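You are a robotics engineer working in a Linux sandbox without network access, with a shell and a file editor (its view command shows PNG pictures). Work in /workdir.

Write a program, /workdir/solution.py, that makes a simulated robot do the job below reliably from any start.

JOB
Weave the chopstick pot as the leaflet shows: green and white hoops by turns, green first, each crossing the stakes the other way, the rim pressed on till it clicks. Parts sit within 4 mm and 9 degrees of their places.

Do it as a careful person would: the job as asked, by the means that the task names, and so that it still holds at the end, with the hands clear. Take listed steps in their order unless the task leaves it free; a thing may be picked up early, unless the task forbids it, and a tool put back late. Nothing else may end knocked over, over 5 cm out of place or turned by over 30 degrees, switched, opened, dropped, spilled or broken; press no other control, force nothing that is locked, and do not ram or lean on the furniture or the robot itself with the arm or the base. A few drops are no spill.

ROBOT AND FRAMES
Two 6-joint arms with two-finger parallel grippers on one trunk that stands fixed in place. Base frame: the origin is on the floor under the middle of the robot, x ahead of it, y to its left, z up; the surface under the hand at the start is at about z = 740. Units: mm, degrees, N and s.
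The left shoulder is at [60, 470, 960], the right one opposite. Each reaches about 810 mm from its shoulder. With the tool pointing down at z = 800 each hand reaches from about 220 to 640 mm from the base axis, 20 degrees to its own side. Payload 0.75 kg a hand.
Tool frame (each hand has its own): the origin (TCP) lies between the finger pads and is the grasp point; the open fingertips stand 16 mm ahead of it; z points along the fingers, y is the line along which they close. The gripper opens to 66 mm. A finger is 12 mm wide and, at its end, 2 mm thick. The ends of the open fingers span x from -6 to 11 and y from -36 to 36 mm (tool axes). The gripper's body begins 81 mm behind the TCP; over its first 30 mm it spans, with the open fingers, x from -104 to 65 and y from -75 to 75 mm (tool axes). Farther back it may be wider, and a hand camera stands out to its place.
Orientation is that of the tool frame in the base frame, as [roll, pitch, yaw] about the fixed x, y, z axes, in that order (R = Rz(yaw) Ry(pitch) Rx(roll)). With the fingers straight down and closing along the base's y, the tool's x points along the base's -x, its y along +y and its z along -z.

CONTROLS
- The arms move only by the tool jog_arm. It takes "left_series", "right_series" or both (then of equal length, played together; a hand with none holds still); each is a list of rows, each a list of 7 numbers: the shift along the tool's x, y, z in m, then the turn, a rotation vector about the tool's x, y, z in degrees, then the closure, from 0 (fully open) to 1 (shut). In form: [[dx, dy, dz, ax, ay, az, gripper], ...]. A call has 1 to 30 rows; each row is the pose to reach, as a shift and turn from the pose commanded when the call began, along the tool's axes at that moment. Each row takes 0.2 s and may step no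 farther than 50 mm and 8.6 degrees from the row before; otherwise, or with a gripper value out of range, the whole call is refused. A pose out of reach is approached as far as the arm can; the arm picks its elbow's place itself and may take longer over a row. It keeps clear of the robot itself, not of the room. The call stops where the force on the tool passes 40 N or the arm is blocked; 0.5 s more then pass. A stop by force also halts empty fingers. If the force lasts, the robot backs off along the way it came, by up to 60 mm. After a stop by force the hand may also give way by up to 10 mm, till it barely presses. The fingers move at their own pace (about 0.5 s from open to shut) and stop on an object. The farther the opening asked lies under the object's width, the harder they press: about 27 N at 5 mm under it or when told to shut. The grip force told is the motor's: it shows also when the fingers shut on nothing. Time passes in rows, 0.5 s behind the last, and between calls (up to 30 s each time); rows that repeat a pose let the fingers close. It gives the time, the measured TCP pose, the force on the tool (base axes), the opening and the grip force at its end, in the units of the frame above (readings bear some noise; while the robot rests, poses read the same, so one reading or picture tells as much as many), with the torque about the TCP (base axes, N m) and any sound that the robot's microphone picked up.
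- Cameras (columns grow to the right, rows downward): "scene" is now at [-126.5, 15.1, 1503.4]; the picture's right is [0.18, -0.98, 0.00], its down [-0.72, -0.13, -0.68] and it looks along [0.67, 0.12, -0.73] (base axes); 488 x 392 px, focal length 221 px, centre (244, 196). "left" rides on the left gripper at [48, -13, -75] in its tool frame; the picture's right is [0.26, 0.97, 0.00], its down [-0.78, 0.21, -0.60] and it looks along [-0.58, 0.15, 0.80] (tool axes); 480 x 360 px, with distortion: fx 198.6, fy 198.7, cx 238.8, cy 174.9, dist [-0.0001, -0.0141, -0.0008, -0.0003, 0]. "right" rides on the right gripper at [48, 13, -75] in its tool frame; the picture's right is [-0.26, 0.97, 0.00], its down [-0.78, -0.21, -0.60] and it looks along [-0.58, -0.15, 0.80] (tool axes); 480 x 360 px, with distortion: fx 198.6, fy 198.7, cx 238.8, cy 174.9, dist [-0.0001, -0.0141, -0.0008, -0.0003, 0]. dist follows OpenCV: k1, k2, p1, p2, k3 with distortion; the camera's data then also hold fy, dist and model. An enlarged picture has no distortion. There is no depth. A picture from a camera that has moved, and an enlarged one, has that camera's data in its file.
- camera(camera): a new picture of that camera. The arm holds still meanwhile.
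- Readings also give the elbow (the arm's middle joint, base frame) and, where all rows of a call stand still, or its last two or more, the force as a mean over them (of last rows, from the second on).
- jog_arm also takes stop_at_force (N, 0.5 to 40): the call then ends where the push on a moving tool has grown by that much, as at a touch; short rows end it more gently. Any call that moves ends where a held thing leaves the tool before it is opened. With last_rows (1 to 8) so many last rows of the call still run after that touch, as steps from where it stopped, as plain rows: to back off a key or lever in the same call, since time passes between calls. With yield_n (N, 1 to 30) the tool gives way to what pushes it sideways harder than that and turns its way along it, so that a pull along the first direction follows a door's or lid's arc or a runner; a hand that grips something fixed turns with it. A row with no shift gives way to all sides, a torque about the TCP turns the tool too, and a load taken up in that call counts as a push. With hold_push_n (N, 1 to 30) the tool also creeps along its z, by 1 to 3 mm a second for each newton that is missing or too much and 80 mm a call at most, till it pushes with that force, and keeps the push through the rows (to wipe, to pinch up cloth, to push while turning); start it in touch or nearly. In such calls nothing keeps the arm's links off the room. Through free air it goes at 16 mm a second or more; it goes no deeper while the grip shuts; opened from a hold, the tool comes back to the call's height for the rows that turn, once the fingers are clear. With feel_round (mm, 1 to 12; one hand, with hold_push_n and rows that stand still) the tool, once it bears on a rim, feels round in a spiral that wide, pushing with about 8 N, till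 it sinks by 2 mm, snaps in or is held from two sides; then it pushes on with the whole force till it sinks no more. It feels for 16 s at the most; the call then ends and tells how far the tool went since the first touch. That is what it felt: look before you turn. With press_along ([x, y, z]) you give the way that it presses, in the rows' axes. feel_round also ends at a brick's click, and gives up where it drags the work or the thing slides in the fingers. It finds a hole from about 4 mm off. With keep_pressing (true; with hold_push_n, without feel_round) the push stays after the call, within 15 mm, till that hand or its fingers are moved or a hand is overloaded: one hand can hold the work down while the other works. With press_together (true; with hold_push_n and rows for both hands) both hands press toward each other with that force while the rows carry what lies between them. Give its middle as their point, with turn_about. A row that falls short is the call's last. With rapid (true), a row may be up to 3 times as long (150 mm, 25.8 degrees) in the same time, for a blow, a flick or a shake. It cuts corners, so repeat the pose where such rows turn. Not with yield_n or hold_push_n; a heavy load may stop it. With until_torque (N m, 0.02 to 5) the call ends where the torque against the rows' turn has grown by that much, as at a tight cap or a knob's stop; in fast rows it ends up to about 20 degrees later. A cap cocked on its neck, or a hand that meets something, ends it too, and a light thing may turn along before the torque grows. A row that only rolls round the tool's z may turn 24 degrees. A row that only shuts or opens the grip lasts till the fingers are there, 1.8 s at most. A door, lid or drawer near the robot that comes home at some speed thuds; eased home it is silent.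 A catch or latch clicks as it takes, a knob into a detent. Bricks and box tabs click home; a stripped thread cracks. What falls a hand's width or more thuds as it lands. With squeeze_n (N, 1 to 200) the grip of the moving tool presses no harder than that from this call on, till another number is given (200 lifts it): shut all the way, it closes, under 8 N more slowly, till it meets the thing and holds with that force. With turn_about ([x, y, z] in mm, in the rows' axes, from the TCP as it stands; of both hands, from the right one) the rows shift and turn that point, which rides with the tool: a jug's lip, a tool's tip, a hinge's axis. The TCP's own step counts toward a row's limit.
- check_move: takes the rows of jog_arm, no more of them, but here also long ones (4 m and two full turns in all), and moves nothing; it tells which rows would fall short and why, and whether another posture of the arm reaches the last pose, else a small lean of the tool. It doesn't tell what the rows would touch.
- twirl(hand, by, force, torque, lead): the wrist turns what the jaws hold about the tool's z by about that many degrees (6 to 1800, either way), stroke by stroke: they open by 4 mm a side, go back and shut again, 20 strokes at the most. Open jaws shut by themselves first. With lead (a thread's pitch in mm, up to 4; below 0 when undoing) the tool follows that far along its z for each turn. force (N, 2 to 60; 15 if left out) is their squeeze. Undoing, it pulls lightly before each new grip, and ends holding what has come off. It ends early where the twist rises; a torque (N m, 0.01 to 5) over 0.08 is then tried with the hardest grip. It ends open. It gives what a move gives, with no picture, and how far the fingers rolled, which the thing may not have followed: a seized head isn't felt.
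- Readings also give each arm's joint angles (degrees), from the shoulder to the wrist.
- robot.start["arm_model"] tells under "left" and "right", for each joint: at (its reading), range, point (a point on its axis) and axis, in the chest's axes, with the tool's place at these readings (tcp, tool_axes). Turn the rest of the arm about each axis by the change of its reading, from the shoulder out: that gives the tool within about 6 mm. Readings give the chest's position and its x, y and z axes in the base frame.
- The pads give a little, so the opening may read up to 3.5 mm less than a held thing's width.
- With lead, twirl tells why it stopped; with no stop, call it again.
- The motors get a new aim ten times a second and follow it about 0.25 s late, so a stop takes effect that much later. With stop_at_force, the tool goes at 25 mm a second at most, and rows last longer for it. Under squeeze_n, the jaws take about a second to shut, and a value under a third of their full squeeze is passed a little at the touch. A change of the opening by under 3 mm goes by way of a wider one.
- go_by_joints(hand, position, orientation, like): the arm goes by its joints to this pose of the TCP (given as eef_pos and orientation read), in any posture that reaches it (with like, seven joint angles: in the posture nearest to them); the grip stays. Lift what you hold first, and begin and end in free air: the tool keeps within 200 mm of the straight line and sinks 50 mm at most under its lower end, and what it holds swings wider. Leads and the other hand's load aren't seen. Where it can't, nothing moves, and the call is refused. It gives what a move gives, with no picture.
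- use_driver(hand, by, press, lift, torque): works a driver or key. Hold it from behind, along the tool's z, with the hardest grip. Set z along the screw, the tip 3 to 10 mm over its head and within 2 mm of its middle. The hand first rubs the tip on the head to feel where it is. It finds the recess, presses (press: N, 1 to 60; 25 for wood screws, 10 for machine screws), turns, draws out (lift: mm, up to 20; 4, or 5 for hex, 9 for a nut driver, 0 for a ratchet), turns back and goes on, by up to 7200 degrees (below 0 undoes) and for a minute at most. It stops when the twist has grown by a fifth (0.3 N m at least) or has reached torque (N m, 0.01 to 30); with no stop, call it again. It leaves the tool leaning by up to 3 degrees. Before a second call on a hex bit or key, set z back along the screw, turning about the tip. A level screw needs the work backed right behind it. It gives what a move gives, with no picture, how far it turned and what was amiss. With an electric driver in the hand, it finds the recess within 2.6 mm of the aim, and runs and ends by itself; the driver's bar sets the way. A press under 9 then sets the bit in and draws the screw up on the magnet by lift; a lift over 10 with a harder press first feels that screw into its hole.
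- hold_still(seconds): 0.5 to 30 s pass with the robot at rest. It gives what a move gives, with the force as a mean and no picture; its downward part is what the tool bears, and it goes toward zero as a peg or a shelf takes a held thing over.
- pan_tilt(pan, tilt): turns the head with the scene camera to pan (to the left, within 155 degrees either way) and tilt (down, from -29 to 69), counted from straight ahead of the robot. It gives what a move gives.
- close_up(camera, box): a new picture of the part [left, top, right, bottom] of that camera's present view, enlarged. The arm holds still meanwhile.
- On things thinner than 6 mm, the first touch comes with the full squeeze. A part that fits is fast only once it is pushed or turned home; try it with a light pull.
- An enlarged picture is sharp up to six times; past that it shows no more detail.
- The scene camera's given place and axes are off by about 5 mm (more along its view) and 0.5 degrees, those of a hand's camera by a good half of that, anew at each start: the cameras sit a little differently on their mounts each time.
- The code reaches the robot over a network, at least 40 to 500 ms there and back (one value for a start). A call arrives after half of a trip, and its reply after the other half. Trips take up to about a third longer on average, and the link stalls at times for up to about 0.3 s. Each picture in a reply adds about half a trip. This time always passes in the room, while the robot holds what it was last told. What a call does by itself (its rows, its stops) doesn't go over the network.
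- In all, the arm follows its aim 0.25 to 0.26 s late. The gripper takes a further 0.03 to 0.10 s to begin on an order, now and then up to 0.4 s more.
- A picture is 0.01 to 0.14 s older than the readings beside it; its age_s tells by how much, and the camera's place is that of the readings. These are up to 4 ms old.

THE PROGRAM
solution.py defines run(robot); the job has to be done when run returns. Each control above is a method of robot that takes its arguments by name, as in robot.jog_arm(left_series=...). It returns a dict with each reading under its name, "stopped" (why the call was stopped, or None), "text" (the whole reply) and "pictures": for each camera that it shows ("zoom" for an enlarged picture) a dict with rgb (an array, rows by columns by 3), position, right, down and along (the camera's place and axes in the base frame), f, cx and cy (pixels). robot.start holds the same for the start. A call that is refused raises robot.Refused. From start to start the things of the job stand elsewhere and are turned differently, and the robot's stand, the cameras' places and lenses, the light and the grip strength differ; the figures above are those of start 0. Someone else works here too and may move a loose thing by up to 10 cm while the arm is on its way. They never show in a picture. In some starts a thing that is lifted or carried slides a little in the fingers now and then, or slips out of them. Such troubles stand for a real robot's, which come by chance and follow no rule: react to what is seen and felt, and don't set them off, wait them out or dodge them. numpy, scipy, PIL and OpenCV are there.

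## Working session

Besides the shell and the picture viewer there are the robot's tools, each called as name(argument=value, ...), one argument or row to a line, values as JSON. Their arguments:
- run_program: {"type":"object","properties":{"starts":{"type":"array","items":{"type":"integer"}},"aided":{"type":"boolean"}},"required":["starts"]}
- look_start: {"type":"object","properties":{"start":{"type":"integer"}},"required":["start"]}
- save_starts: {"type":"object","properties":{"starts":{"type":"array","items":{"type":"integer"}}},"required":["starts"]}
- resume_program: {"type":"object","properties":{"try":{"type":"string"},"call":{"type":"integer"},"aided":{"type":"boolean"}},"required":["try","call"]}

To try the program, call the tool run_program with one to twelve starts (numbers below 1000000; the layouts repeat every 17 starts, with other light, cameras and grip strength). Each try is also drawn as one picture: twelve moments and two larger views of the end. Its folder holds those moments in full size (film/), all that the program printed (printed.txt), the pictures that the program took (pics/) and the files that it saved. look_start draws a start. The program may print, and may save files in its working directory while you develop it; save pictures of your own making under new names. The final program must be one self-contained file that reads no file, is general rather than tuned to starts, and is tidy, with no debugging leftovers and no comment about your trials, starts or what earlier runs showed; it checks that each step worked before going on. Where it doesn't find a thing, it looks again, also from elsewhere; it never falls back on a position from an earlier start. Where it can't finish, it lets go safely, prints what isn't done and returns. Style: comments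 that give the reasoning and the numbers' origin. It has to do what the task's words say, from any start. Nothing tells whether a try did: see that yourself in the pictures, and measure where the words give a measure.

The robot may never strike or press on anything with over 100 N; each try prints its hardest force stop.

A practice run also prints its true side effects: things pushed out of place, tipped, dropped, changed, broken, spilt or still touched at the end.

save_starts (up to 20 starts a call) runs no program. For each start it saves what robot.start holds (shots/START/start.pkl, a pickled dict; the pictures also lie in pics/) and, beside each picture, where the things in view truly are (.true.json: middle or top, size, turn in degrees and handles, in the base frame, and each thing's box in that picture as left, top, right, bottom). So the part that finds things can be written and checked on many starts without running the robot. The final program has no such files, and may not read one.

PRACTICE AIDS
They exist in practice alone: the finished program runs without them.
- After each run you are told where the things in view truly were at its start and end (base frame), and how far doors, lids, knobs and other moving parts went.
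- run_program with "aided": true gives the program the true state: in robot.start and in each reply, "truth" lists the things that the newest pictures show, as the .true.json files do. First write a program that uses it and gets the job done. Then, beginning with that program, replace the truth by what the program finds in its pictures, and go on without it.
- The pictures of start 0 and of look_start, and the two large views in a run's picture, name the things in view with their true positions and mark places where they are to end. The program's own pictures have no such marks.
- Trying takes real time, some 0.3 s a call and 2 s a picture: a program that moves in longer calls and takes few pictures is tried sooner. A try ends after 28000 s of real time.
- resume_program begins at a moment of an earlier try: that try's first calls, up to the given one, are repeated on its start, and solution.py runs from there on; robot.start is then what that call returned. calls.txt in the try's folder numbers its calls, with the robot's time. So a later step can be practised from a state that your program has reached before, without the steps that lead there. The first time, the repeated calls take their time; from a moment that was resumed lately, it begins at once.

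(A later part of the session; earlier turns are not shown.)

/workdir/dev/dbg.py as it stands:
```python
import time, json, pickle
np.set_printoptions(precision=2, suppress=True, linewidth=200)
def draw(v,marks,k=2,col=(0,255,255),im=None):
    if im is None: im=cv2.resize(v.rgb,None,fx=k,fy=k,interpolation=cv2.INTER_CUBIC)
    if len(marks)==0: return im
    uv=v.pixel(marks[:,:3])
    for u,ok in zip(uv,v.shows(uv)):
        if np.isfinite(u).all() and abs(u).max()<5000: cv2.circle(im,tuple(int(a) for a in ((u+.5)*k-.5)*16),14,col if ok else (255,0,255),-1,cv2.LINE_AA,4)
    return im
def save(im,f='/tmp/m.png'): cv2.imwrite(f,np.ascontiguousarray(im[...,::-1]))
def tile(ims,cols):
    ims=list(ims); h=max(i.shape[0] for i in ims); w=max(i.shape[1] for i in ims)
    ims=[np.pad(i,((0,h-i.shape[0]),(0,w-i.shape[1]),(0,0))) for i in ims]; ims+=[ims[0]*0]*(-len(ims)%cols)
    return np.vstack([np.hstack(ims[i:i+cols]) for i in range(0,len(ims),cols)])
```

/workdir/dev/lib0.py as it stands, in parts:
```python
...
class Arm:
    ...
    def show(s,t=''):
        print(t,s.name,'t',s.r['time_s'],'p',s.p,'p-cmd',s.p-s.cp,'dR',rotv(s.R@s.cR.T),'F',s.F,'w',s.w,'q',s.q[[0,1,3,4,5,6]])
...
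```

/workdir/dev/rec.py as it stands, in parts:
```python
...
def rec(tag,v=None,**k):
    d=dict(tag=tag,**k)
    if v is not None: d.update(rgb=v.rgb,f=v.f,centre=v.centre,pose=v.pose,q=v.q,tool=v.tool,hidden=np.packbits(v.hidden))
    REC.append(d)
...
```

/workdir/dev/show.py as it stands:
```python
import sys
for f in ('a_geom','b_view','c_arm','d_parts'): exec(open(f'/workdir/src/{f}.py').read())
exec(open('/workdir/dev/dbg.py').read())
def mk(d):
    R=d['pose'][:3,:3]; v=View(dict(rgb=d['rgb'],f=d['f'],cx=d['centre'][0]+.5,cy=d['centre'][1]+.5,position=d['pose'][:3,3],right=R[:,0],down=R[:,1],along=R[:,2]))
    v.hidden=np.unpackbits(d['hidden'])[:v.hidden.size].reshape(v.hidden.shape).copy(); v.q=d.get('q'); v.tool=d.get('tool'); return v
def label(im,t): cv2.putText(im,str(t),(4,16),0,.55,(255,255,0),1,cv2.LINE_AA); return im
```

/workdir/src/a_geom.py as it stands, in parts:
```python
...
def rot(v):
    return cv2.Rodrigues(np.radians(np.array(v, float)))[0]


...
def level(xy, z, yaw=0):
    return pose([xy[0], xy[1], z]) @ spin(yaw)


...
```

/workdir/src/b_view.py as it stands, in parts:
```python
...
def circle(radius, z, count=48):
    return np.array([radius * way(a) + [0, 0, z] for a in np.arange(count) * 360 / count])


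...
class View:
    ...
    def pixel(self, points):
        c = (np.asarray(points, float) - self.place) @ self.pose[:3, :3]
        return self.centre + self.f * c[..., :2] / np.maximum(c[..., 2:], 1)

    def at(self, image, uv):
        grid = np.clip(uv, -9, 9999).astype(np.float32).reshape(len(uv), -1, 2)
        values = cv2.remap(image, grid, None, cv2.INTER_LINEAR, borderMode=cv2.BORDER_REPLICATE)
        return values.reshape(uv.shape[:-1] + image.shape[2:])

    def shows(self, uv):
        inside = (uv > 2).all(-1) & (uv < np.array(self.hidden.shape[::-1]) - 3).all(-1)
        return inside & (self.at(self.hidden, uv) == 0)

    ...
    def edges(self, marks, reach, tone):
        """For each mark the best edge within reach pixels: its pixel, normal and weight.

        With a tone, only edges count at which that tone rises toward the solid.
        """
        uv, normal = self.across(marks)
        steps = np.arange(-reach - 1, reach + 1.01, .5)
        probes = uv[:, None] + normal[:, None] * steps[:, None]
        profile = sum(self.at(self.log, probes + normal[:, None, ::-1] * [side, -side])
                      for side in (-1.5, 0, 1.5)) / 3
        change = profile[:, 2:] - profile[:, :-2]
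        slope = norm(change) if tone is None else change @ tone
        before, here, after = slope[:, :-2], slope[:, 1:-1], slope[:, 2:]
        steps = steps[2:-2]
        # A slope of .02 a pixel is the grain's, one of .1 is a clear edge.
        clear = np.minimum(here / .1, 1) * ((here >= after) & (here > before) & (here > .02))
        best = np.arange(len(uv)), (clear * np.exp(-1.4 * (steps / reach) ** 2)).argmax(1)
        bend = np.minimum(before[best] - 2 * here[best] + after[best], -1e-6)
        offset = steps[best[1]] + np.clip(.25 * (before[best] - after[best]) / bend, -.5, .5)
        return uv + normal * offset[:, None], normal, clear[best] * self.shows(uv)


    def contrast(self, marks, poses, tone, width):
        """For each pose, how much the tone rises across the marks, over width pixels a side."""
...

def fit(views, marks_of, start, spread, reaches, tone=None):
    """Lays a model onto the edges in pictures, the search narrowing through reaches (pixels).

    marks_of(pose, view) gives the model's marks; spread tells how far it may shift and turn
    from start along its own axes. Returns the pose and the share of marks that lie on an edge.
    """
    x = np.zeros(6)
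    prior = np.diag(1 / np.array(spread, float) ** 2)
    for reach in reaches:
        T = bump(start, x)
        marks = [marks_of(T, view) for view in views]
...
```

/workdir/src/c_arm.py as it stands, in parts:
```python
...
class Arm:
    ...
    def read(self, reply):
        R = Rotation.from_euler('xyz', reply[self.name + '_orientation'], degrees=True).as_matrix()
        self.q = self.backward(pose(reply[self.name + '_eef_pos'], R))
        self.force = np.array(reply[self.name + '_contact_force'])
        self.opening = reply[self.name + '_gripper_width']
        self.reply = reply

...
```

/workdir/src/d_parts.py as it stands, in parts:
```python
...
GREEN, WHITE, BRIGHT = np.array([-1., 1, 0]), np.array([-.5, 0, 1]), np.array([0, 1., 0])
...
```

run_program(
  starts=[15,11,4,5,9,13],
  aided=true,
)

```text
start 15: the program ran to its end; ended at 36 s after 27 calls; force stops 0; side effects: none; picture: runs/012_start15/film.png
truly, at the start (base frame, mm): wooden pot foot middle [409.0, 137.0, 753.0], turned 170.0 degrees; bamboo stake middle [221.0, 259.0, 821.0], turned -90.0 degrees; bamboo stake middle [222.0, 235.0, 821.0], turned -90.0 degrees; bamboo stake middle [222.0, 203.0, 821.0], turned -90.0 degrees; bamboo stake middle [222.0, 179.0, 821.0], turned -90.0 degrees; bamboo stake middle [222.0, 147.0, 821.0], turned -90.0 degrees; bamboo stake middle [222.0, 123.0, 821.0], turned -90.0 degrees; bamboo stake middle [222.0, 95.0, 821.0], turned -90.0 degrees; bamboo stake middle [222.0, 63.0, 821.0], turned -90.0 degrees; strap hoop middle [221.0, 336.0, 747.0], turned -89.0 degrees; strap hoop middle [235.0, -32.0, 747.0], turned 42.0 degrees; strap hoop middle [231.0, 455.0, 747.0], turned 47.0 degrees; strap hoop middle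 [295.0, -306.0, 747.0], turned -21.0 degrees; strap hoop middle [362.0, 338.0, 747.0], turned 66.0 degrees; strap hoop middle [368.0, -85.0, 747.0], turned -17.0 degrees; strap hoop middle [364.0, 508.0, 747.0], turned 14.0 degrees
truly, at the end (base frame, mm): wooden pot foot middle [409.0, 137.0, 753.0], turned 170.0 degrees; bamboo stake middle [221.0, 259.0, 821.0], turned -90.0 degrees; bamboo stake middle [222.0, 235.0, 821.0], turned -90.0 degrees; bamboo stake middle [222.0, 203.0, 821.0], turned -90.0 degrees; bamboo stake middle [222.0, 179.0, 821.0], turned -90.0 degrees; bamboo stake middle [222.0, 147.0, 821.0], turned -90.0 degrees; bamboo stake middle [222.0, 123.0, 821.0], turned -90.0 degrees; bamboo stake middle [222.0, 95.0, 821.0], turned -90.0 degrees; bamboo stake middle [222.0, 63.0, 821.0], turned -90.0 degrees; strap hoop middle [221.0, 336.0, 747.0], turned -89.0 degrees; strap hoop middle [235.0, -32.0, 747.0], turned 42.0 degrees; strap hoop middle [231.0, 455.0, 747.0], turned 47.0 degrees; strap hoop middle [295.0, -306.0, 747.0], turned -21.0 degrees; strap hoop middle [362.0, 338.0, 747.0], turned 66.0 degrees; strap hoop middle [368.0, -85.0, 747.0], turned -17.0 degrees; strap hoop middle [364.0, 508.0, 747.0], turned 14.0 degrees
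(320, 480) [ 6.56 -6.24 92.65 -0.77 98.89  4.38] 375.1 None
(540, 450) [ -0.34  41.06  31.3   -0.34 112.92   1.46] 377.3 None
(560, 170) [-29.04  29.6   52.06  -0.32  88.31   2.04] 354.6 None
(330, 150) [-48.12  24.57  56.42   0.21 103.66   1.69] 382.1 None
(330, -150) [ 48.45  24.79  56.5   -0.49 103.5   -1.4 ] 382.1 None
(560, -120) [33.7  37.47 40.85  0.19 92.14 -1.37] 351.1 None
260 180 every row is in reach
260 90 every row is in reach
220 180 every row is in reach
220 90 left hand would fall short: row 2 (row 2: the arm would meet the robot's body; short by 17.0 mm and 0.0 degrees; no clear posture reaches the last pose from here; it does with the tool turned by [0.0,
200 180 left hand would fall short: row 2 (row 2: the arm would meet the robot's body; short by 5.0 mm and 0.0 degrees; no clear posture reaches the last pose from here; it does with the tool turned by [-11.0
200 90 left hand would fall short: row 2 (row 2: the arm would meet the robot's body; short by 38.0 mm and 0.0 degrees; no clear posture reaches the last pose from here)
180 180 left hand would fall short: row 2 (row 2: the arm would meet the robot's body; short by 24.0 mm and 0.0 degrees; no clear posture reaches the last pose from here)
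180 90 left hand would fall short: row 2 (row 2: the arm would meet the robot's body; short by 57.0 mm and 0.0 degrees; no clear posture reaches the last pose from here)
160 180 left hand would fall short: row 2 (row 2: the arm would meet the robot's body; short by 45.0 mm and 0.0 degrees; no clear posture reaches the last pose from here)
160 90 left hand would fall short: row 2 (row 2: the arm would meet the robot's body; short by 78.0 mm and 0.0 degrees; no clear posture reaches the last pose from here)

start 11: the program ran to its end; ended at 39 s after 27 calls; force stops 0; side effects: none; picture: runs/012_start11/film.png
truly, at the start (base frame, mm): wooden pot foot middle [655.0, 114.0, 753.0], turned -122.0 degrees; bamboo stake middle [346.0, 112.0, 821.0], turned -78.0 degrees; bamboo stake middle [351.0, 88.0, 821.0], turned -78.0 degrees; bamboo stake middle [358.0, 57.0, 821.0], turned -78.0 degrees; bamboo stake middle [364.0, 33.0, 821.0], turned -78.0 degrees; bamboo stake middle [370.0, 2.0, 821.0], turned -78.0 degrees; bamboo stake middle [376.0, -22.0, 821.0], turned -78.0 degrees; bamboo stake middle [382.0, -49.0, 821.0], turned -78.0 degrees; bamboo stake middle [388.0, -80.0, 821.0], turned -78.0 degrees; strap hoop middle [385.0, 220.0, 747.0], turned -82.0 degrees; strap hoop middle [506.0, -66.0, 747.0], turned -88.0 degrees; strap hoop middle [387.0, 368.0, 747.0], turned -73.0 degrees; strap hoop middle [398.0, -299.0, 747.0], turned -38.0 degrees; strap hoop middle [506.0, 199.0, 747.0], turned -90.0 degrees; strap hoop middle [484.0, -177.0, 747.0], turned 7.0 degrees; strap hoop middle [576.0, 336.0, 747.0], turned 69.0 degrees
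truly, at the end (base frame, mm): wooden pot foot middle [655.0, 114.0, 753.0], turned -122.0 degrees; bamboo stake middle [346.0, 112.0, 821.0], turned -78.0 degrees; bamboo stake middle [351.0, 88.0, 821.0], turned -78.0 degrees; bamboo stake middle [358.0, 57.0, 821.0], turned -78.0 degrees; bamboo stake middle [364.0, 33.0, 821.0], turned -78.0 degrees; bamboo stake middle [370.0, 2.0, 821.0], turned -78.0 degrees; bamboo stake middle [376.0, -22.0, 821.0], turned -78.0 degrees; bamboo stake middle [382.0, -49.0, 821.0], turned -78.0 degrees; bamboo stake middle [388.0, -80.0, 821.0], turned -78.0 degrees; strap hoop middle [385.0, 220.0, 747.0], turned -82.0 degrees; strap hoop middle [506.0, -66.0, 747.0], turned -88.0 degrees; strap hoop middle [387.0, 368.0, 747.0], turned -73.0 degrees; strap hoop middle [398.0, -299.0, 747.0], turned -38.0 degrees; strap hoop middle [506.0, 199.0, 747.0], turned -90.0 degrees; strap hoop middle [484.0, -177.0, 747.0], turned 7.0 degrees; strap hoop middle [576.0, 336.0, 747.0], turned 69.0 degrees
(320, 480) [ 6.29 -6.35 93.09 -0.59 98.34  4.25] 371.8 None
(540, 450) [ -0.22  40.94  31.35  -0.51 112.86   1.68] 377.8 None
(560, 170) [-29.32  29.68  52.04  -0.37  88.14   1.84] 355.1 None
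(330, 150) [-48.18  24.16  56.     0.24 104.14   2.07] 387.8 None
(330, -150) [ 48.27  24.85  56.51  -0.61 103.73  -1.4 ] 380.6 None
(560, -120) [33.62 37.29 40.42  0.03 92.47 -1.61] 351.0 None
260 180 every row is in reach
260 90 every row is in reach
220 180 every row is in reach
220 90 left hand would fall short: row 2 (row 2: the arm would meet the robot's body; short by 18.0 mm and 0.0 degrees; no clear posture reaches the last pose from here; it does with the tool turned by [0.0,
200 180 left hand would fall short: row 2 (row 2: the arm would meet the robot's body; short by 5.0 mm and 0.0 degrees; no clear posture reaches the last pose from here; it does with the tool turned by [-11.0
200 90 left hand would fall short: row 2 (row 2: the arm would meet the robot's body; short by 38.0 mm and 0.0 degrees; no clear posture reaches the last pose from here)
180 180 left hand would fall short: row 2 (row 2: the arm would meet the robot's body; short by 24.0 mm and 0.0 degrees; no clear posture reaches the last pose from here)
180 90 left hand would fall short: row 2 (row 2: the arm would meet the robot's body; short by 57.0 mm and 0.0 degrees; no clear posture reaches the last pose from here)
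160 180 left hand would fall short: row 2 (row 2: the arm would meet the robot's body; short by 45.0 mm and 0.0 degrees; no clear posture reaches the last pose from here)
160 90 left hand would fall short: row 2 (row 2: the arm would meet the robot's body; short by 78.0 mm and 0.0 degrees; no clear posture reaches the last pose from here)

start 4: the program ran to its end; ended at 41 s after 27 calls; force stops 0; side effects: none; picture: runs/012_start4/film.png
truly, at the start (base frame, mm): wooden pot foot middle [371.0, 114.0, 753.0], turned -22.0 degrees; bamboo stake middle [250.0, 137.0, 821.0], turned -86.0 degrees; bamboo stake middle [251.0, 113.0, 821.0], turned -86.0 degrees; bamboo stake middle [253.0, 81.0, 821.0], turned -86.0 degrees; bamboo stake middle [255.0, 57.0, 821.0], turned -86.0 degrees; bamboo stake middle [257.0, 26.0, 821.0], turned -86.0 degrees; bamboo stake middle [259.0, 1.0, 821.0], turned -86.0 degrees; bamboo stake middle [261.0, -27.0, 821.0], turned -86.0 degrees; bamboo stake middle [263.0, -58.0, 821.0], turned -86.0 degrees; strap hoop middle [280.0, 245.0, 747.0], turned -101.0 degrees; strap hoop middle [241.0, -162.0, 747.0], turned -74.0 degrees; strap hoop middle [266.0, 413.0, 747.0], turned 43.0 degrees; strap hoop middle [237.0, -309.0, 747.0], turned -54.0 degrees; strap hoop middle [497.0, 257.0, 747.0], turned 98.0 degrees; strap hoop middle [353.0, -41.0, 747.0], turned 171.0 degrees; strap hoop middle [523.0, 373.0, 747.0], turned 92.0 degrees
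truly, at the end (base frame, mm): wooden pot foot middle [371.0, 114.0, 753.0], turned -22.0 degrees; bamboo stake middle [250.0, 137.0, 821.0], turned -86.0 degrees; bamboo stake middle [251.0, 113.0, 821.0], turned -86.0 degrees; bamboo stake middle [253.0, 81.0, 821.0], turned -86.0 degrees; bamboo stake middle [255.0, 57.0, 821.0], turned -86.0 degrees; bamboo stake middle [257.0, 26.0, 821.0], turned -86.0 degrees; bamboo stake middle [259.0, 1.0, 821.0], turned -86.0 degrees; bamboo stake middle [261.0, -27.0, 821.0], turned -86.0 degrees; bamboo stake middle [263.0, -58.0, 821.0], turned -86.0 degrees; strap hoop middle [280.0, 245.0, 747.0], turned -101.0 degrees; strap hoop middle [241.0, -162.0, 747.0], turned -74.0 degrees; strap hoop middle [266.0, 413.0, 747.0], turned 43.0 degrees; strap hoop middle [237.0, -309.0, 747.0], turned -54.0 degrees; strap hoop middle [497.0, 257.0, 747.0], turned 98.0 degrees; strap hoop middle [353.0, -41.0, 747.0], turned 171.0 degrees; strap hoop middle [523.0, 373.0, 747.0], turned 92.0 degrees
(320, 480) [ 5.95 -6.23 92.65 -1.   98.69  3.89] 375.1 None
(540, 450) [ -0.19  41.56  30.46  -0.74 113.28   1.39] 377.3 None
(560, 170) [-29.04  28.89  53.91  -0.56  87.46   2.09] 356.5 None
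(330, 150) [-48.39  23.72  56.92   0.21 103.4    1.54] 384.8 None
(330, -150) [ 48.34  24.19  57.54  -0.46 103.07  -1.21] 380.1 None
(560, -120) [33.71 37.06 40.83  0.24 92.1  -1.65] 351.8 None
260 180 every row is in reach
260 90 every row is in reach
220 180 every row is in reach
220 90 left hand would fall short: row 2 (row 2: the arm would meet the robot's body; short by 18.0 mm and 0.0 degrees; no clear posture reaches the last pose from here; it does with the tool turned by [0.0,
200 180 left hand would fall short: row 2 (row 2: the arm would meet the robot's body; short by 5.0 mm and 0.0 degrees; no clear posture reaches the last pose from here; it does with the tool turned by [-11.0
200 90 left hand would fall short: row 2 (row 2: the arm would meet the robot's body; short by 39.0 mm and 0.0 degrees; no clear posture reaches the last pose from here)
180 180 left hand would fall short: row 2 (row 2: the arm would meet the robot's body; short by 25.0 mm and 0.0 degrees; no clear posture reaches the last pose from here)
180 90 left hand would fall short: row 2 (row 2: the arm would meet the robot's body; short by 59.0 mm and 0.0 degrees; no clear posture reaches the last pose from here)
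160 180 left hand would fall short: row 2 (row 2: the arm would meet the robot's body; short by 45.0 mm and 0.0 degrees; no clear posture reaches the last pose from here)
160 90 left hand would fall short: row 2 (row 2: the arm would meet the robot's body; short by 80.0 mm and 0.0 degrees; no clear posture reaches the last pose from here)

start 5: the program ran to its end; ended at 38 s after 27 calls; force stops 0; side effects: none; picture: runs/012_start5/film.png
truly, at the start (base frame, mm): wooden pot foot middle [582.0, 120.0, 753.0], turned -68.0 degrees; bamboo stake middle [445.0, 201.0, 821.0], turned -92.0 degrees; bamboo stake middle [444.0, 176.0, 821.0], turned -92.0 degrees; bamboo stake middle [443.0, 145.0, 821.0], turned -92.0 degrees; bamboo stake middle [442.0, 120.0, 821.0], turned -92.0 degrees; bamboo stake middle [441.0, 89.0, 821.0], turned -92.0 degrees; bamboo stake middle [441.0, 64.0, 821.0], turned -92.0 degrees; bamboo stake middle [440.0, 36.0, 821.0], turned -92.0 degrees; bamboo stake middle [439.0, 5.0, 821.0], turned -92.0 degrees; strap hoop middle [354.0, 283.0, 747.0], turned -88.0 degrees; strap hoop middle [320.0, 0.0, 747.0], turned -63.0 degrees; strap hoop middle [327.0, 408.0, 747.0], turned 79.0 degrees; strap hoop middle [335.0, -292.0, 747.0], turned 54.0 degrees; strap hoop middle [532.0, 367.0, 747.0], turned 155.0 degrees; strap hoop middle [446.0, -115.0, 747.0], turned -14.0 degrees; strap hoop middle [493.0, 499.0, 747.0], turned -46.0 degrees
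truly, at the end (base frame, mm): wooden pot foot middle [582.0, 120.0, 753.0], turned -68.0 degrees; bamboo stake middle [445.0, 201.0, 821.0], turned -92.0 degrees; bamboo stake middle [444.0, 176.0, 821.0], turned -92.0 degrees; bamboo stake middle [443.0, 145.0, 821.0], turned -92.0 degrees; bamboo stake middle [442.0, 120.0, 821.0], turned -92.0 degrees; bamboo stake middle [440.0, 36.0, 821.0], turned -92.0 degrees; bamboo stake middle [439.0, 5.0, 821.0], turned -92.0 degrees; strap hoop middle [354.0, 283.0, 747.0], turned -88.0 degrees; strap hoop middle [320.0, 0.0, 747.0], turned -63.0 degrees; strap hoop middle [327.0, 408.0, 747.0], turned 79.0 degrees; strap hoop middle [335.0, -292.0, 747.0], turned 54.0 degrees; strap hoop middle [532.0, 367.0, 747.0], turned 155.0 degrees; strap hoop middle [446.0, -115.0, 747.0], turned -14.0 degrees; strap hoop middle [493.0, 499.0, 747.0], turned -46.0 degrees; strap hoop middle [621.0, -287.0, 747.0], turned 103.0 degrees; pot rim middle [603.0, -42.0, 747.0], turned 23.0 degrees
(320, 480) [ 4.86 -6.33 92.55  0.37 98.96  2.59] 373.0 None
(540, 450) [ -1.09  41.62  30.6    0.84 113.28   1.39] 375.1 None
(560, 170) [-29.38  30.51  51.86   0.28  88.46   1.74] 350.0 None
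(330, 150) [-48.07  25.13  56.69   0.63 103.35   2.02] 377.5 None
(330, -150) [ 48.3   24.87  56.53  -0.58 103.61  -1.62] 382.1 None
(560, -120) [33.34 37.72 39.96  0.39 92.79 -1.35] 352.9 None
260 180 every row is in reach
260 90 every row is in reach
220 180 left hand would fall short: row 2 (row 2: the arm would meet the robot's body; short by 12.0 mm and 0.0 degrees; no clear posture reaches the last pose from here; it does with the tool turned by [-11.
220 90 left hand would fall short: row 2 (row 2: the arm would meet the robot's body; short by 17.0 mm and 0.0 degrees; no clear posture reaches the last pose from here; it does with the tool turned by [0.0,
200 180 left hand would fall short: row 2 (row 2: the arm would meet the robot's body; short by 33.0 mm and 0.0 degrees; no clear posture reaches the last pose from here; it does with the tool turned by [-11.
200 90 left hand would fall short: row 2 (row 2: the arm would meet the robot's body; short by 38.0 mm and 0.0 degrees; no clear posture reaches the last pose from here)
180 180 left hand would fall short: row 2 (row 2: the arm would meet the robot's body; short by 53.0 mm and 0.0 degrees; no clear posture reaches the last pose from here)
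180 90 left hand would fall short: row 2 (row 2: the arm would meet the robot's body; short by 57.0 mm and 0.0 degrees; no clear posture reaches the last pose from here)
160 180 left hand would fall short: row 2 (row 2: the arm would meet the robot's body; short by 73.0 mm and 0.0 degrees; no clear posture reaches the last pose from here)
160 90 left hand would fall short: row 2 (row 2: the arm would meet the robot's body; short by 78.0 mm and 0.0 degrees; no clear posture reaches the last pose from here)

start 9: the program ran to its end; ended at 41 s after 27 calls; force stops 0; side effects: none; picture: runs/012_start9/film.png
truly, at the start (base frame, mm): wooden pot foot middle [559.0, 46.0, 753.0], turned -73.0 degrees; bamboo stake middle [331.0, 108.0, 821.0], turned -84.0 degrees; bamboo stake middle [334.0, 83.0, 821.0], turned -84.0 degrees; bamboo stake middle [337.0, 52.0, 821.0], turned -84.0 degrees; bamboo stake middle [339.0, 27.0, 821.0], turned -84.0 degrees; bamboo stake middle [342.0, -4.0, 821.0], turned -84.0 degrees; bamboo stake middle [344.0, -28.0, 821.0], turned -84.0 degrees; bamboo stake middle [347.0, -56.0, 821.0], turned -84.0 degrees; bamboo stake middle [350.0, -88.0, 821.0], turned -84.0 degrees; strap hoop middle [332.0, 271.0, 747.0], turned -102.0 degrees; strap hoop middle [366.0, -203.0, 747.0], turned -86.0 degrees; strap hoop middle [405.0, 454.0, 747.0], turned 79.0 degrees; strap hoop middle [357.0, -324.0, 747.0], turned 125.0 degrees; strap hoop middle [500.0, 207.0, 747.0], turned -67.0 degrees; strap hoop middle [487.0, -95.0, 747.0], turned -106.0 degrees; strap hoop middle [605.0, 354.0, 747.0], turned 148.0 degrees
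truly, at the end (base frame, mm): wooden pot foot middle [559.0, 46.0, 753.0], turned -73.0 degrees; bamboo stake middle [331.0, 108.0, 821.0], turned -84.0 degrees; bamboo stake middle [334.0, 83.0, 821.0], turned -84.0 degrees; bamboo stake middle [337.0, 52.0, 821.0], turned -84.0 degrees; bamboo stake middle [339.0, 27.0, 821.0], turned -84.0 degrees; bamboo stake middle [342.0, -4.0, 821.0], turned -84.0 degrees; bamboo stake middle [344.0, -28.0, 821.0], turned -84.0 degrees; bamboo stake middle [347.0, -56.0, 821.0], turned -84.0 degrees; bamboo stake middle [350.0, -88.0, 821.0], turned -84.0 degrees; strap hoop middle [332.0, 271.0, 747.0], turned -102.0 degrees; strap hoop middle [366.0, -203.0, 747.0], turned -86.0 degrees; strap hoop middle [405.0, 454.0, 747.0], turned 79.0 degrees; strap hoop middle [357.0, -324.0, 747.0], turned 125.0 degrees; strap hoop middle [500.0, 207.0, 747.0], turned -67.0 degrees; strap hoop middle [487.0, -95.0, 747.0], turned -106.0 degrees; strap hoop middle [605.0, 354.0, 747.0], turned 148.0 degrees
(320, 480) [ 6.   -6.41 92.81 -0.94 98.54  3.86] 373.7 None
(540, 450) [ -0.69  41.31  30.83  -0.32 113.07   1.19] 376.9 None
(560, 170) [-29.47  29.89  51.76  -0.29  88.18   1.67] 352.6 None
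(330, 150) [-48.48  24.17  56.41   0.34 103.87   1.52] 385.0 None
(330, -150) [ 48.23  24.5   56.61  -0.38 103.89  -1.46] 384.1 None
(560, -120) [33.73 36.98 41.26  0.03 92.22 -1.46] 352.6 None
260 180 every row is in reach
260 90 every row is in reach
220 180 every row is in reach
220 90 left hand would fall short: row 2 (row 2: the arm would meet the robot's body; short by 16.0 mm and 0.0 degrees; no clear posture reaches the last pose from here; it does with the tool turned by [0.0,
200 180 left hand would fall short: row 2 (row 2: the arm would meet the robot's body; short by 4.0 mm and 0.0 degrees; no clear posture reaches the last pose from here; it does with the tool turned by [-11.0
200 90 left hand would fall short: row 2 (row 2: the arm would meet the robot's body; short by 36.0 mm and 0.0 degrees; no clear posture reaches the last pose from here)
180 180 left hand would fall short: row 2 (row 2: the arm would meet the robot's body; short by 24.0 mm and 0.0 degrees; no clear posture reaches the last pose from here)
180 90 left hand would fall short: row 2 (row 2: the arm would meet the robot's body; short by 57.0 mm and 0.0 degrees; no clear posture reaches the last pose from here)
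160 180 left hand would fall short: row 2 (row 2: the arm would meet the robot's body; short by 43.0 mm and 0.0 degrees; no clear posture reaches the last pose from here)
160 90 left hand would fall short: row 2 (row 2: the arm would meet the robot's body; short by 78.0 mm and 0.0 degrees; no clear posture reaches the last pose from here)

start 13: the program ran to its end; ended at 36 s after 27 calls; force stops 0; side effects: none; picture: runs/012_start13/film.png
truly, at the start (base frame, mm): wooden pot foot middle [475.0, 9.0, 753.0], turned -152.0 degrees; bamboo stake middle [263.0, 142.0, 821.0], turned -90.0 degrees; bamboo stake middle [263.0, 118.0, 821.0], turned -90.0 degrees; bamboo stake middle [263.0, 86.0, 821.0], turned -90.0 degrees; bamboo stake middle [263.0, 62.0, 821.0], turned -90.0 degrees; bamboo stake middle [263.0, 30.0, 821.0], turned -90.0 degrees; bamboo stake middle [263.0, 6.0, 821.0], turned -90.0 degrees; bamboo stake middle [263.0, -22.0, 821.0], turned -90.0 degrees; bamboo stake middle [263.0, -54.0, 821.0], turned -90.0 degrees; strap hoop middle [279.0, 241.0, 747.0], turned -89.0 degrees; strap hoop middle [302.0, -148.0, 747.0], turned 87.0 degrees; strap hoop middle [304.0, 412.0, 747.0], turned -76.0 degrees; strap hoop middle [303.0, -321.0, 747.0], turned 11.0 degrees; strap hoop middle [481.0, 242.0, 747.0], turned 2.0 degrees; strap hoop middle [439.0, -153.0, 747.0], turned 95.0 degrees; strap hoop middle [446.0, 425.0, 747.0], turned -167.0 degrees
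truly, at the end (base frame, mm): wooden pot foot middle [475.0, 9.0, 753.0], turned -152.0 degrees; bamboo stake middle [263.0, 142.0, 821.0], turned -90.0 degrees; bamboo stake middle [263.0, 118.0, 821.0], turned -90.0 degrees; bamboo stake middle [263.0, 86.0, 821.0], turned -90.0 degrees; bamboo stake middle [263.0, 62.0, 821.0], turned -90.0 degrees; bamboo stake middle [263.0, 30.0, 821.0], turned -90.0 degrees; bamboo stake middle [263.0, 6.0, 821.0], turned -90.0 degrees; bamboo stake middle [263.0, -22.0, 821.0], turned -90.0 degrees; bamboo stake middle [263.0, -54.0, 821.0], turned -90.0 degrees; strap hoop middle [279.0, 241.0, 747.0], turned -89.0 degrees; strap hoop middle [302.0, -148.0, 747.0], turned 87.0 degrees; strap hoop middle [304.0, 412.0, 747.0], turned -76.0 degrees; strap hoop middle [303.0, -321.0, 747.0], turned 11.0 degrees; strap hoop middle [481.0, 242.0, 747.0], turned 2.0 degrees; strap hoop middle [439.0, -153.0, 747.0], turned 95.0 degrees; strap hoop middle [446.0, 425.0, 747.0], turned -167.0 degrees
(320, 480) [ 6.45 -7.04 93.43 -1.03 98.18  4.19] 372.2 None
(540, 450) [ -0.23  40.22  32.71  -0.71 112.24   1.56] 378.4 None
(560, 170) [-29.4   29.06  52.32  -0.1   88.05   1.92] 354.2 None
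(330, 150) [-48.38  24.04  56.3    0.19 103.92   1.56] 384.8 None
(330, -150) [ 48.4   24.97  57.01  -0.73 103.3   -1.71] 379.3 None
(560, -120) [33.69 37.5  40.76  0.13 92.28 -1.05] 350.6 None
260 180 every row is in reach
260 90 every row is in reach
220 180 every row is in reach
220 90 left hand would fall short: row 2 (row 2: the arm would meet the robot's body; short by 18.0 mm and 0.0 degrees; no clear posture reaches the last pose from here; it does with the tool turned by [0.0,
200 180 left hand would fall short: row 2 (row 2: the arm would meet the robot's body; short by 5.0 mm and 0.0 degrees; no clear posture reaches the last pose from here; it does with the tool turned by [-11.0
200 90 left hand would fall short: row 2 (row 2: the arm would meet the robot's body; short by 37.0 mm and 0.0 degrees; no clear posture reaches the last pose from here)
180 180 left hand would fall short: row 2 (row 2: the arm would meet the robot's body; short by 24.0 mm and 0.0 degrees; no clear posture reaches the last pose from here)
180 90 left hand would fall short: row 2 (row 2: the arm would meet the robot's body; short by 57.0 mm and 0.0 degrees; no clear posture reaches the last pose from here)
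160 180 left hand would fall short: row 2 (row 2: the arm would meet the robot's body; short by 45.0 mm and 0.0 degrees; no clear posture reaches the last pose from here)
160 90 left hand would fall short: row 2 (row 2: the arm would meet the robot's body; short by 78.0 mm and 0.0 degrees; no clear posture reaches the last pose from here)
```

```bash
cd /workdir; cat > /tmp/a.py <<'EOF'
exec(open('/workdir/dev/show.py').read())
ims=[]
for s in (15,11):
    for d in pickle.load(open(f'runs/012_start{s}/rec.pkl','rb')):
        v=mk(d); im=v.rgb.copy(); im[v.hidden>0]//=2; ims.append(label(im,(s,d['xy'])))
save(tile(ims,4))
EOF
python3 /tmp/a.py
```

```text
(no output)
```

View /tmp/m.png

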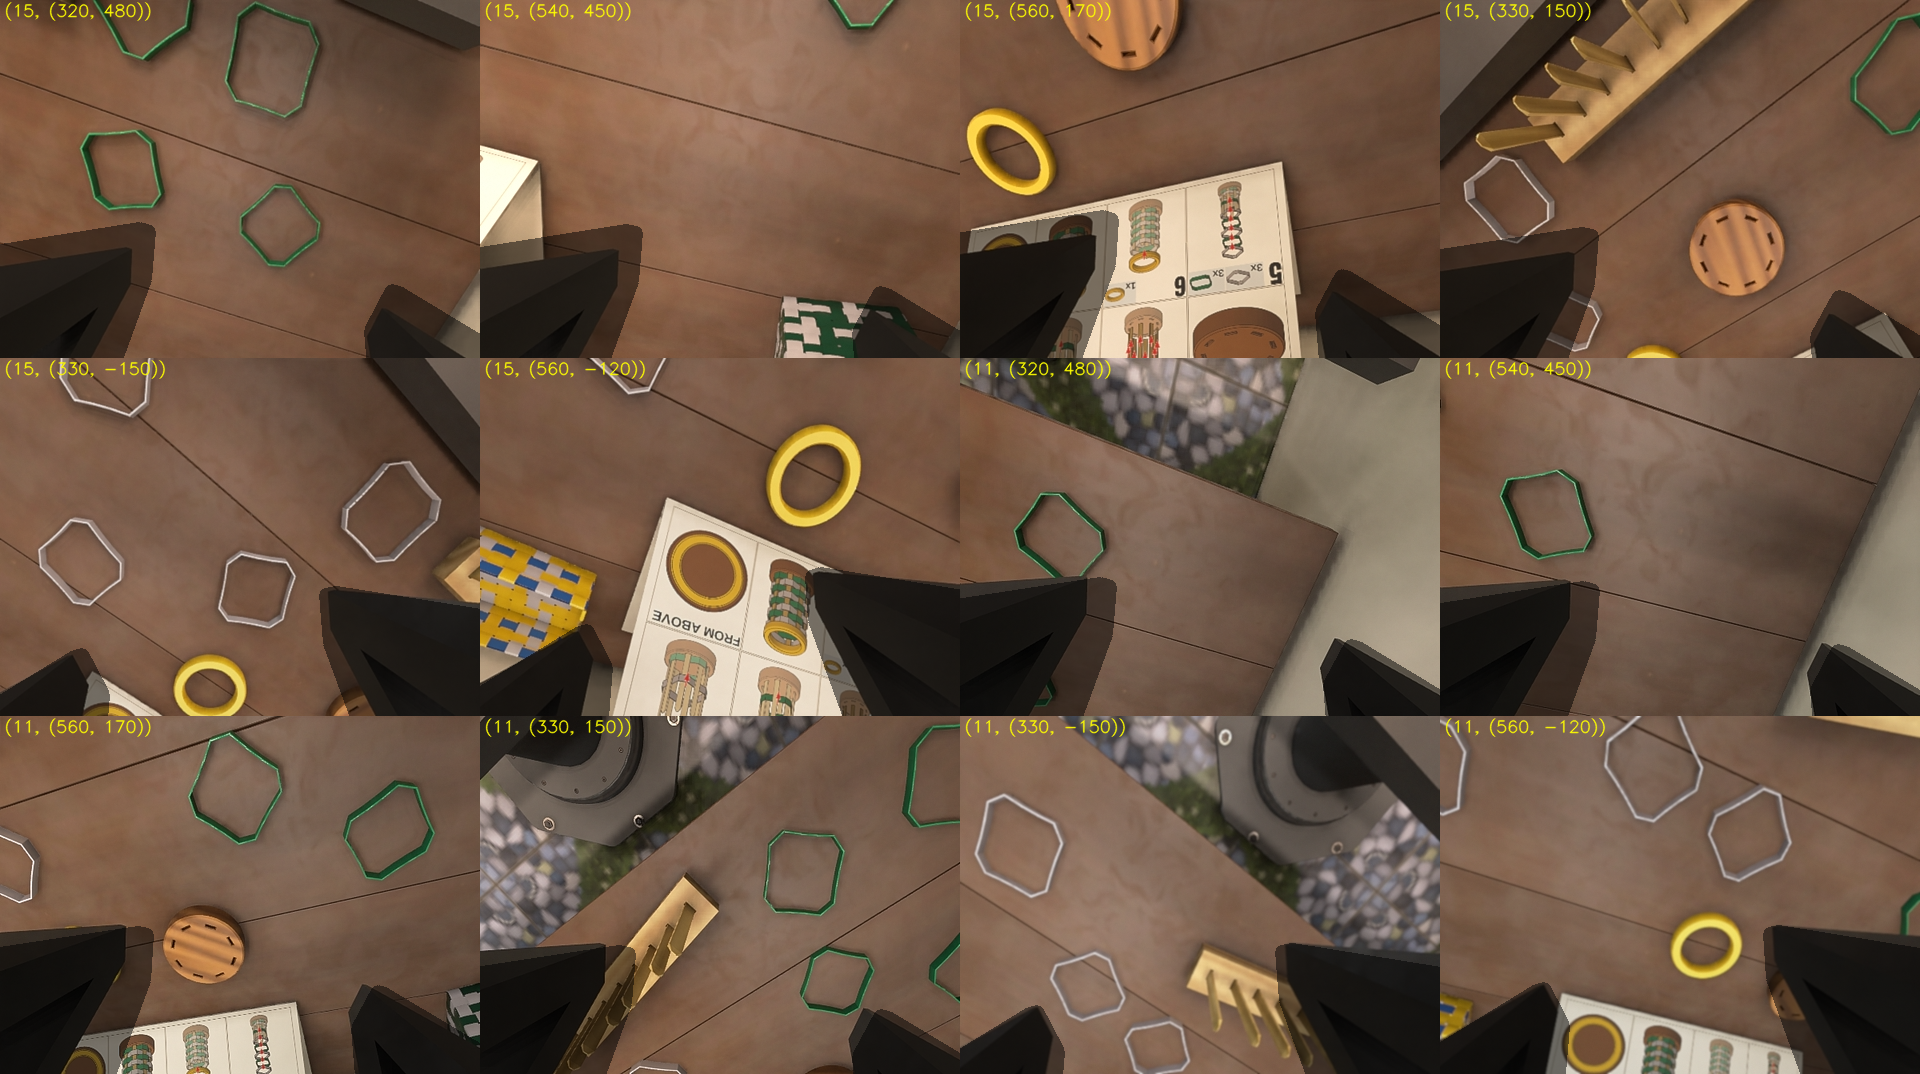

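```bash
cd /workdir; python3 - <<'EOF'
import re
s=open('src/b_view.py').read()
s=s.replace("clear[best] * self.shows(uv)\n\n\n    def contrast","clear[best] * self.shows(uv)\n\n    def contrast")
s=s.replace('''

def fit(views''','''
    def search(self, pattern, middle, half, cell=2.5):
        """Places (score, pose) within half of middle where a pattern shows, the best first."""
        pad = int(abs(pattern.spokes).max() / cell) + 1
        count = int(half / cell)
        steps = np.arange(-count - pad, count + pad + .9, .5) * cell
        uv = self.pixel(np.stack(np.broadcast_arrays(
            middle[0] + steps[:, None], middle[1] + steps, pattern.height), -1))
        fine = self.at(self.log @ np.float32(pattern.tone), uv)
        size = 2 * round(2 * pattern.slack / cell) + 1
        on = cv2.dilate(fine, cv2.getStructuringElement(cv2.MORPH_ELLIPSE, (size, size)))[::2, ::2]
        off, seen = fine[::2, ::2], self.shows(uv)[::2, ::2]
        scores = []
        for yaw in pattern.yaws:
            total = 0
            for spoke in np.rint(pattern.spokes @ rot([0, 0, yaw])[:2, :2].T / cell).astype(int) + pad:
                first, *others = [np.s_[i:i + 2 * count + 1, j:j + 2 * count + 1] for i, j in spoke]
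                rise = on[first] - np.max([off[part] for part in others], 0)
                total += (np.clip(2 * rise / pattern.rise - 1, -1, 1) + .1 * np.tanh(rise)) * (seen[first] & seen[others[0]])
            scores.append(cv2.blur(np.float32(total) / len(pattern.spokes), (3, 3)))
        score, turn = np.max(scores, 0), np.argmax(scores, 0)
        found = []
        while score.max() > .3:
            i, j = np.unravel_index(score.argmax(), score.shape)
            xy = middle[:2] + (np.array([i, j]) - count) * cell
            found.append((score[i, j], level(xy, pattern.height, pattern.yaws[turn[i, j]])))
            cv2.circle(score, (int(j), int(i)), int(60 / cell), 0, -1)
        return found


def fit(views''',1)
open('src/b_view.py','w').write(s)
EOF
cat > /tmp/pat.py <<'EOF'
from collections import namedtuple
Pattern=namedtuple('Pattern','spokes height tone rise slack yaws')
def rays(*radii): return np.stack([circle(r,0,20)[:,:2] for r in radii],1)
YELLOW=np.array([0,1.,-1]); WOOD=np.array([1,.5,-1.])
PAT={'green':Pattern(rays(39,56,22),747,GREEN,.2,6,[0]),
 'white':Pattern(rays(39,56,22),747,WHITE,.15,6,[0]),
 'rim':Pattern(rays(39,58,20),752,YELLOW,.5,2,[0]),
 'foot':Pattern(np.vstack([rays(44,64),rays(20,64)]),764,WOOD,.25,3,[0]),
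 'rack':Pattern(np.array([[[x,11*s],[x,34*s]] for x in np.arange(-112,113,28) for s in (-1,1)]+[[[112*s,y],[140*s,y]] for s in (-1,1) for y in (-10,0,10)]),760,YELLOW,.2,4,range(0,180,5))}
EOF
cat > /tmp/a.py <<'EOF'
exec(open('/workdir/dev/show.py').read()); exec(open('/tmp/pat.py').read())
ims=[]
for s in (15,11,4,5,9,13):
    out={k:[] for k in PAT}; t=time.time()
    for d in pickle.load(open(f'runs/012_start{s}/rec.pkl','rb')):
        v=mk(d)
        for k,p in PAT.items(): out[k]+=[(round(float(c),2),*T[:2,3].round().astype(int).tolist()) for c,T in v.search(p,np.array(d['xy']),280)]
    print(s,round(time.time()-t,1))
    for k in out: print('  ',k,sorted(out[k])[::-1])
EOF
python3 /tmp/a.py
```

```text
15 7.3
   green [(1.06, 368, 530), (0.98, 360, 358), (0.94, 232, -28), (0.89, 368, -85), (0.84, 452, -255), (0.8, 232, 478), (0.74, 495, -55), (0.64, 252, -22), (0.61, 492, -42), (0.59, 385, 348), (0.5, 510, -35), (0.49, 222, 360), (0.41, 620, 22), (0.41, 285, -310), (0.33, 755, -328)]
   white [(1.05, 452, -255), (1.05, 368, -85), (1.05, 232, -25), (0.99, 370, 530), (0.93, 360, 358), (0.77, 250, -20), (0.67, 230, 475), (0.58, 505, -48), (0.53, 382, 350), (0.52, 720, -275), (0.49, 755, -328), (0.47, 285, -310), (0.47, 218, 358), (0.37, 800, -368), (0.36, 380, -72), (0.35, 618, 38), (0.33, 450, -245), (0.32, 828, -272), (0.31, 728, -382)]
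   rim [(1.08, 492, -52), (1.02, 625, -110), (0.93, 505, -25), (0.79, 490, -60), (0.3, 732, -288)]
   foot [(1.05, 425, 138), (0.61, 610, -112), (0.51, 758, -355), (0.5, 422, 145), (0.49, 230, 100), (0.45, 765, -292), (0.38, 702, -330), (0.36, 648, 32)]
   rack [(0.73, 232, 130), (0.59, 560, -20), (0.56, 665, -345), (0.53, 645, -45), (0.52, 762, -342), (0.5, 782, -268), (0.49, 695, 28), (0.46, 215, 72), (0.43, 755, 15), (0.43, 572, 30), (0.43, 240, 190), (0.41, 822, -380), (0.41, 762, 65), (0.38, 682, -240), (0.38, 558, -85), (0.38, 202, -5), (0.38, 168, 148), (0.36, 608, -35), (0.35, 670, 118), (0.35, 438, -82), (0.34, 840, -298), (0.34, 700, -35), (0.33, 550, -8), (0.32, 620, -400), (0.31, 722, -285), (0.31, 420, 222), (0.3, 832, 108)]
11 8.7
   green [(1.07, 565, 322), (1.07, 485, 185), (1.06, 562, 312), (1.05, 368, 212), (0.99, 495, 188), (0.86, 375, 338), (0.73, 642, -50), (0.71, 505, -65), (0.64, 400, -300), (0.48, 375, 360), (0.46, 480, -82), (0.45, 505, -65), (0.43, 555, 315), (0.39, 485, -178)]
   white [(1.05, 505, -65), (1.04, 485, -178), (0.99, 398, -300), (0.98, 562, 310), (0.97, 568, 322), (0.95, 488, 185), (0.92, 492, 188), (0.92, 368, 212), (0.81, 380, 335), (0.78, 505, -68), (0.73, 485, -175), (0.52, 482, -82), (0.47, 222, -8), (0.46, 375, 362), (0.41, 248, 38), (0.39, 238, 402), (0.36, 560, 320), (0.34, 250, -248), (0.33, 210, -22), (0.32, 555, -372)]
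   rim [(1.07, 632, -55)]
   foot [(1.04, 635, 105), (0.51, 308, 78), (0.44, 635, -52), (0.37, 218, -10), (0.34, 400, -48), (0.32, 198, 438)]
   rack [(0.55, 348, 18), (0.44, 372, 12), (0.41, 265, 50), (0.4, 825, -235), (0.39, 312, 90), (0.36, 292, -90), (0.34, 818, -152), (0.34, 325, -40), (0.34, 278, -188), (0.34, 162, 518), (0.32, 768, -45), (0.32, 272, 140), (0.31, 205, 275)]
4 7.6
   green [(1.06, 482, 242), (1.05, 525, 358), (1.02, 508, -78), (1.01, 272, 395), (0.85, 495, 242), (0.77, 515, -82), (0.71, 368, -55), (0.67, 268, 232), (0.59, 255, -172), (0.56, 515, 360), (0.53, 502, 238), (0.49, 472, -330), (0.45, 705, 515), (0.38, 465, 312), (0.36, 502, -88), (0.35, 718, 442), (0.32, 532, 360)]
   white [(1.04, 515, -78), (0.95, 525, 358), (0.93, 485, 245), (0.92, 368, -55), (0.86, 255, -172), (0.79, 518, -85), (0.77, 492, 242), (0.77, 270, 395), (0.62, 268, 232), (0.57, 470, -330), (0.52, 515, 360), (0.51, 700, 435), (0.5, 502, 235), (0.48, 682, 522), (0.43, 505, -88), (0.4, 748, 550), (0.38, 322, -10)]
   rim [(0.95, 690, -145), (0.84, 508, -88), (0.56, 508, -90), (0.54, 500, -75)]
   foot [(1.04, 682, -148), (1.03, 355, 102), (0.38, 218, 95), (0.35, 240, 35), (0.31, 708, 512), (0.3, 735, -30)]
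   rack [(0.76, 235, 32), (0.65, 750, -10), (0.63, 652, -48), (0.56, 705, -80), (0.54, 238, 92), (0.5, 235, -42), (0.49, 272, 20), (0.48, 828, 20), (0.41, 715, 70), (0.41, 580, -72), (0.39, 760, 485), (0.37, 650, -65), (0.36, 655, 120), (0.36, 298, 62), (0.34, 780, 60), (0.34, 355, 32), (0.33, 588, -148), (0.32, 772, -80), (0.32, 482, -175), (0.31, 202, -95), (0.3, 565, -32)]
5 6.8
   green [(1.06, 488, 488), (1.06, 348, 285), (1.05, 528, 358), (1.05, 325, 395), (1.03, 490, 495), (0.9, 365, -282), (0.87, 478, -105), (0.83, 658, -288), (0.74, 475, -115), (0.71, 350, 270), (0.59, 525, 365), (0.46, 638, -40), (0.45, 310, 0), (0.43, 350, 8), (0.34, 592, -48)]
   white [(1.05, 658, -288), (1.05, 365, -282), (1.04, 478, -105), (1.01, 348, 288), (0.99, 322, 395), (0.98, 528, 358), (0.96, 490, 485), (0.86, 478, -112), (0.74, 488, 492), (0.66, 352, 265), (0.6, 312, 0), (0.55, 528, 368), (0.46, 348, 2), (0.46, 188, -30), (0.43, 248, 32), (0.3, 425, 180)]
   rim [(1.07, 635, -45), (0.41, 588, -40), (0.32, 765, -25), (0.31, 792, 55)]
   foot [(1.03, 578, 122), (0.53, 452, 25), (0.42, 568, 115), (0.42, 445, 172), (0.35, 632, -42), (0.31, 765, 45), (0.31, 448, 28), (0.3, 408, 22)]
   rack [(0.76, 432, 110), (0.63, 442, 85), (0.55, 808, 88), (0.52, 440, 25), (0.5, 470, 95), (0.49, 665, -38), (0.47, 498, 90), (0.43, 695, 118), (0.43, 438, 162), (0.43, 428, 32), (0.42, 742, 38), (0.4, 565, 180), (0.39, 792, 0), (0.36, 505, 28), (0.35, 585, 40), (0.35, 410, -28), (0.34, 610, 35), (0.34, 455, -50), (0.33, 808, 172), (0.33, 708, -80), (0.32, 765, 120), (0.32, 695, -5), (0.31, 798, -65), (0.3, 398, -20)]
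9 7.5
   green [(1.05, 508, 218), (1.05, 402, 478), (1.03, 342, 282), (1.0, 335, 300), (0.94, 512, 230), (0.89, 632, -102), (0.89, 608, 375), (0.79, 605, 368), (0.66, 502, -92), (0.58, 515, 230), (0.56, 370, -322), (0.51, 502, -75), (0.5, 405, 465), (0.42, 510, -90), (0.38, 512, -275)]
   white [(1.04, 502, -92), (1.03, 382, -200), (0.88, 510, 218), (0.83, 370, -322), (0.83, 342, 285), (0.82, 518, 228), (0.82, 338, 295), (0.79, 512, -275), (0.78, 508, -90), (0.77, 610, 372), (0.72, 610, 370), (0.66, 508, -278), (0.64, 630, -95), (0.63, 505, -75), (0.57, 405, 478), (0.5, 512, 225), (0.38, 208, 25), (0.34, 280, -2), (0.33, 218, -40), (0.32, 402, 462), (0.3, 170, 505)]
   rim [(1.04, 620, -108), (0.42, 812, -85)]
   foot [(0.94, 572, 68), (0.37, 628, -105), (0.37, 238, -42), (0.33, 362, -40), (0.32, 810, -88)]
   rack [(0.69, 365, 30), (0.58, 840, -28), (0.5, 370, 10), (0.42, 378, -30), (0.39, 840, 48), (0.38, 720, -95), (0.37, 752, -80), (0.32, 345, 68)]
13 7.3
   green [(1.04, 312, 438), (1.02, 458, 452), (1.01, 575, -145), (0.96, 512, 238), (0.89, 305, 240), (0.87, 505, 250), (0.86, 460, 442), (0.7, 428, -148), (0.65, 290, -142), (0.62, 492, 262), (0.55, 425, -330), (0.49, 288, 270), (0.42, 288, -318), (0.41, 572, -142), (0.36, 430, -142), (0.34, 748, -98)]
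   white [(1.05, 290, -142), (1.04, 428, -150), (1.03, 580, -138), (0.99, 312, 435), (0.9, 512, 240), (0.88, 460, 448), (0.86, 302, 242), (0.81, 502, 250), (0.8, 458, 442), (0.67, 422, -328), (0.54, 492, 258), (0.48, 802, -372), (0.47, 428, -142), (0.47, 288, -318), (0.47, 282, 265), (0.41, 575, -142), (0.35, 232, 8), (0.32, 172, -30), (0.31, 760, 550), (0.31, 160, 500), (0.3, 165, 560)]
   rim [(0.98, 570, -148), (0.72, 725, -110), (0.43, 562, -150)]
   foot [(1.05, 490, 18), (1.04, 468, 10), (0.99, 718, -112), (0.64, 452, 5), (0.57, 490, 8), (0.47, 272, 102), (0.44, 232, -22), (0.4, 745, -365), (0.37, 272, 22), (0.33, 770, 20)]
   rack [(0.71, 280, 50), (0.64, 738, -30), (0.55, 642, -132), (0.54, 770, 22), (0.51, 238, 50), (0.43, 275, 135), (0.42, 815, -362), (0.41, 815, 115), (0.41, 272, -28), (0.39, 675, -40), (0.37, 798, -90), (0.36, 835, 55), (0.36, 705, -40), (0.34, 622, -70), (0.31, 605, -80), (0.3, 668, -88), (0.3, 512, -62), (0.3, 468, -62)]
```

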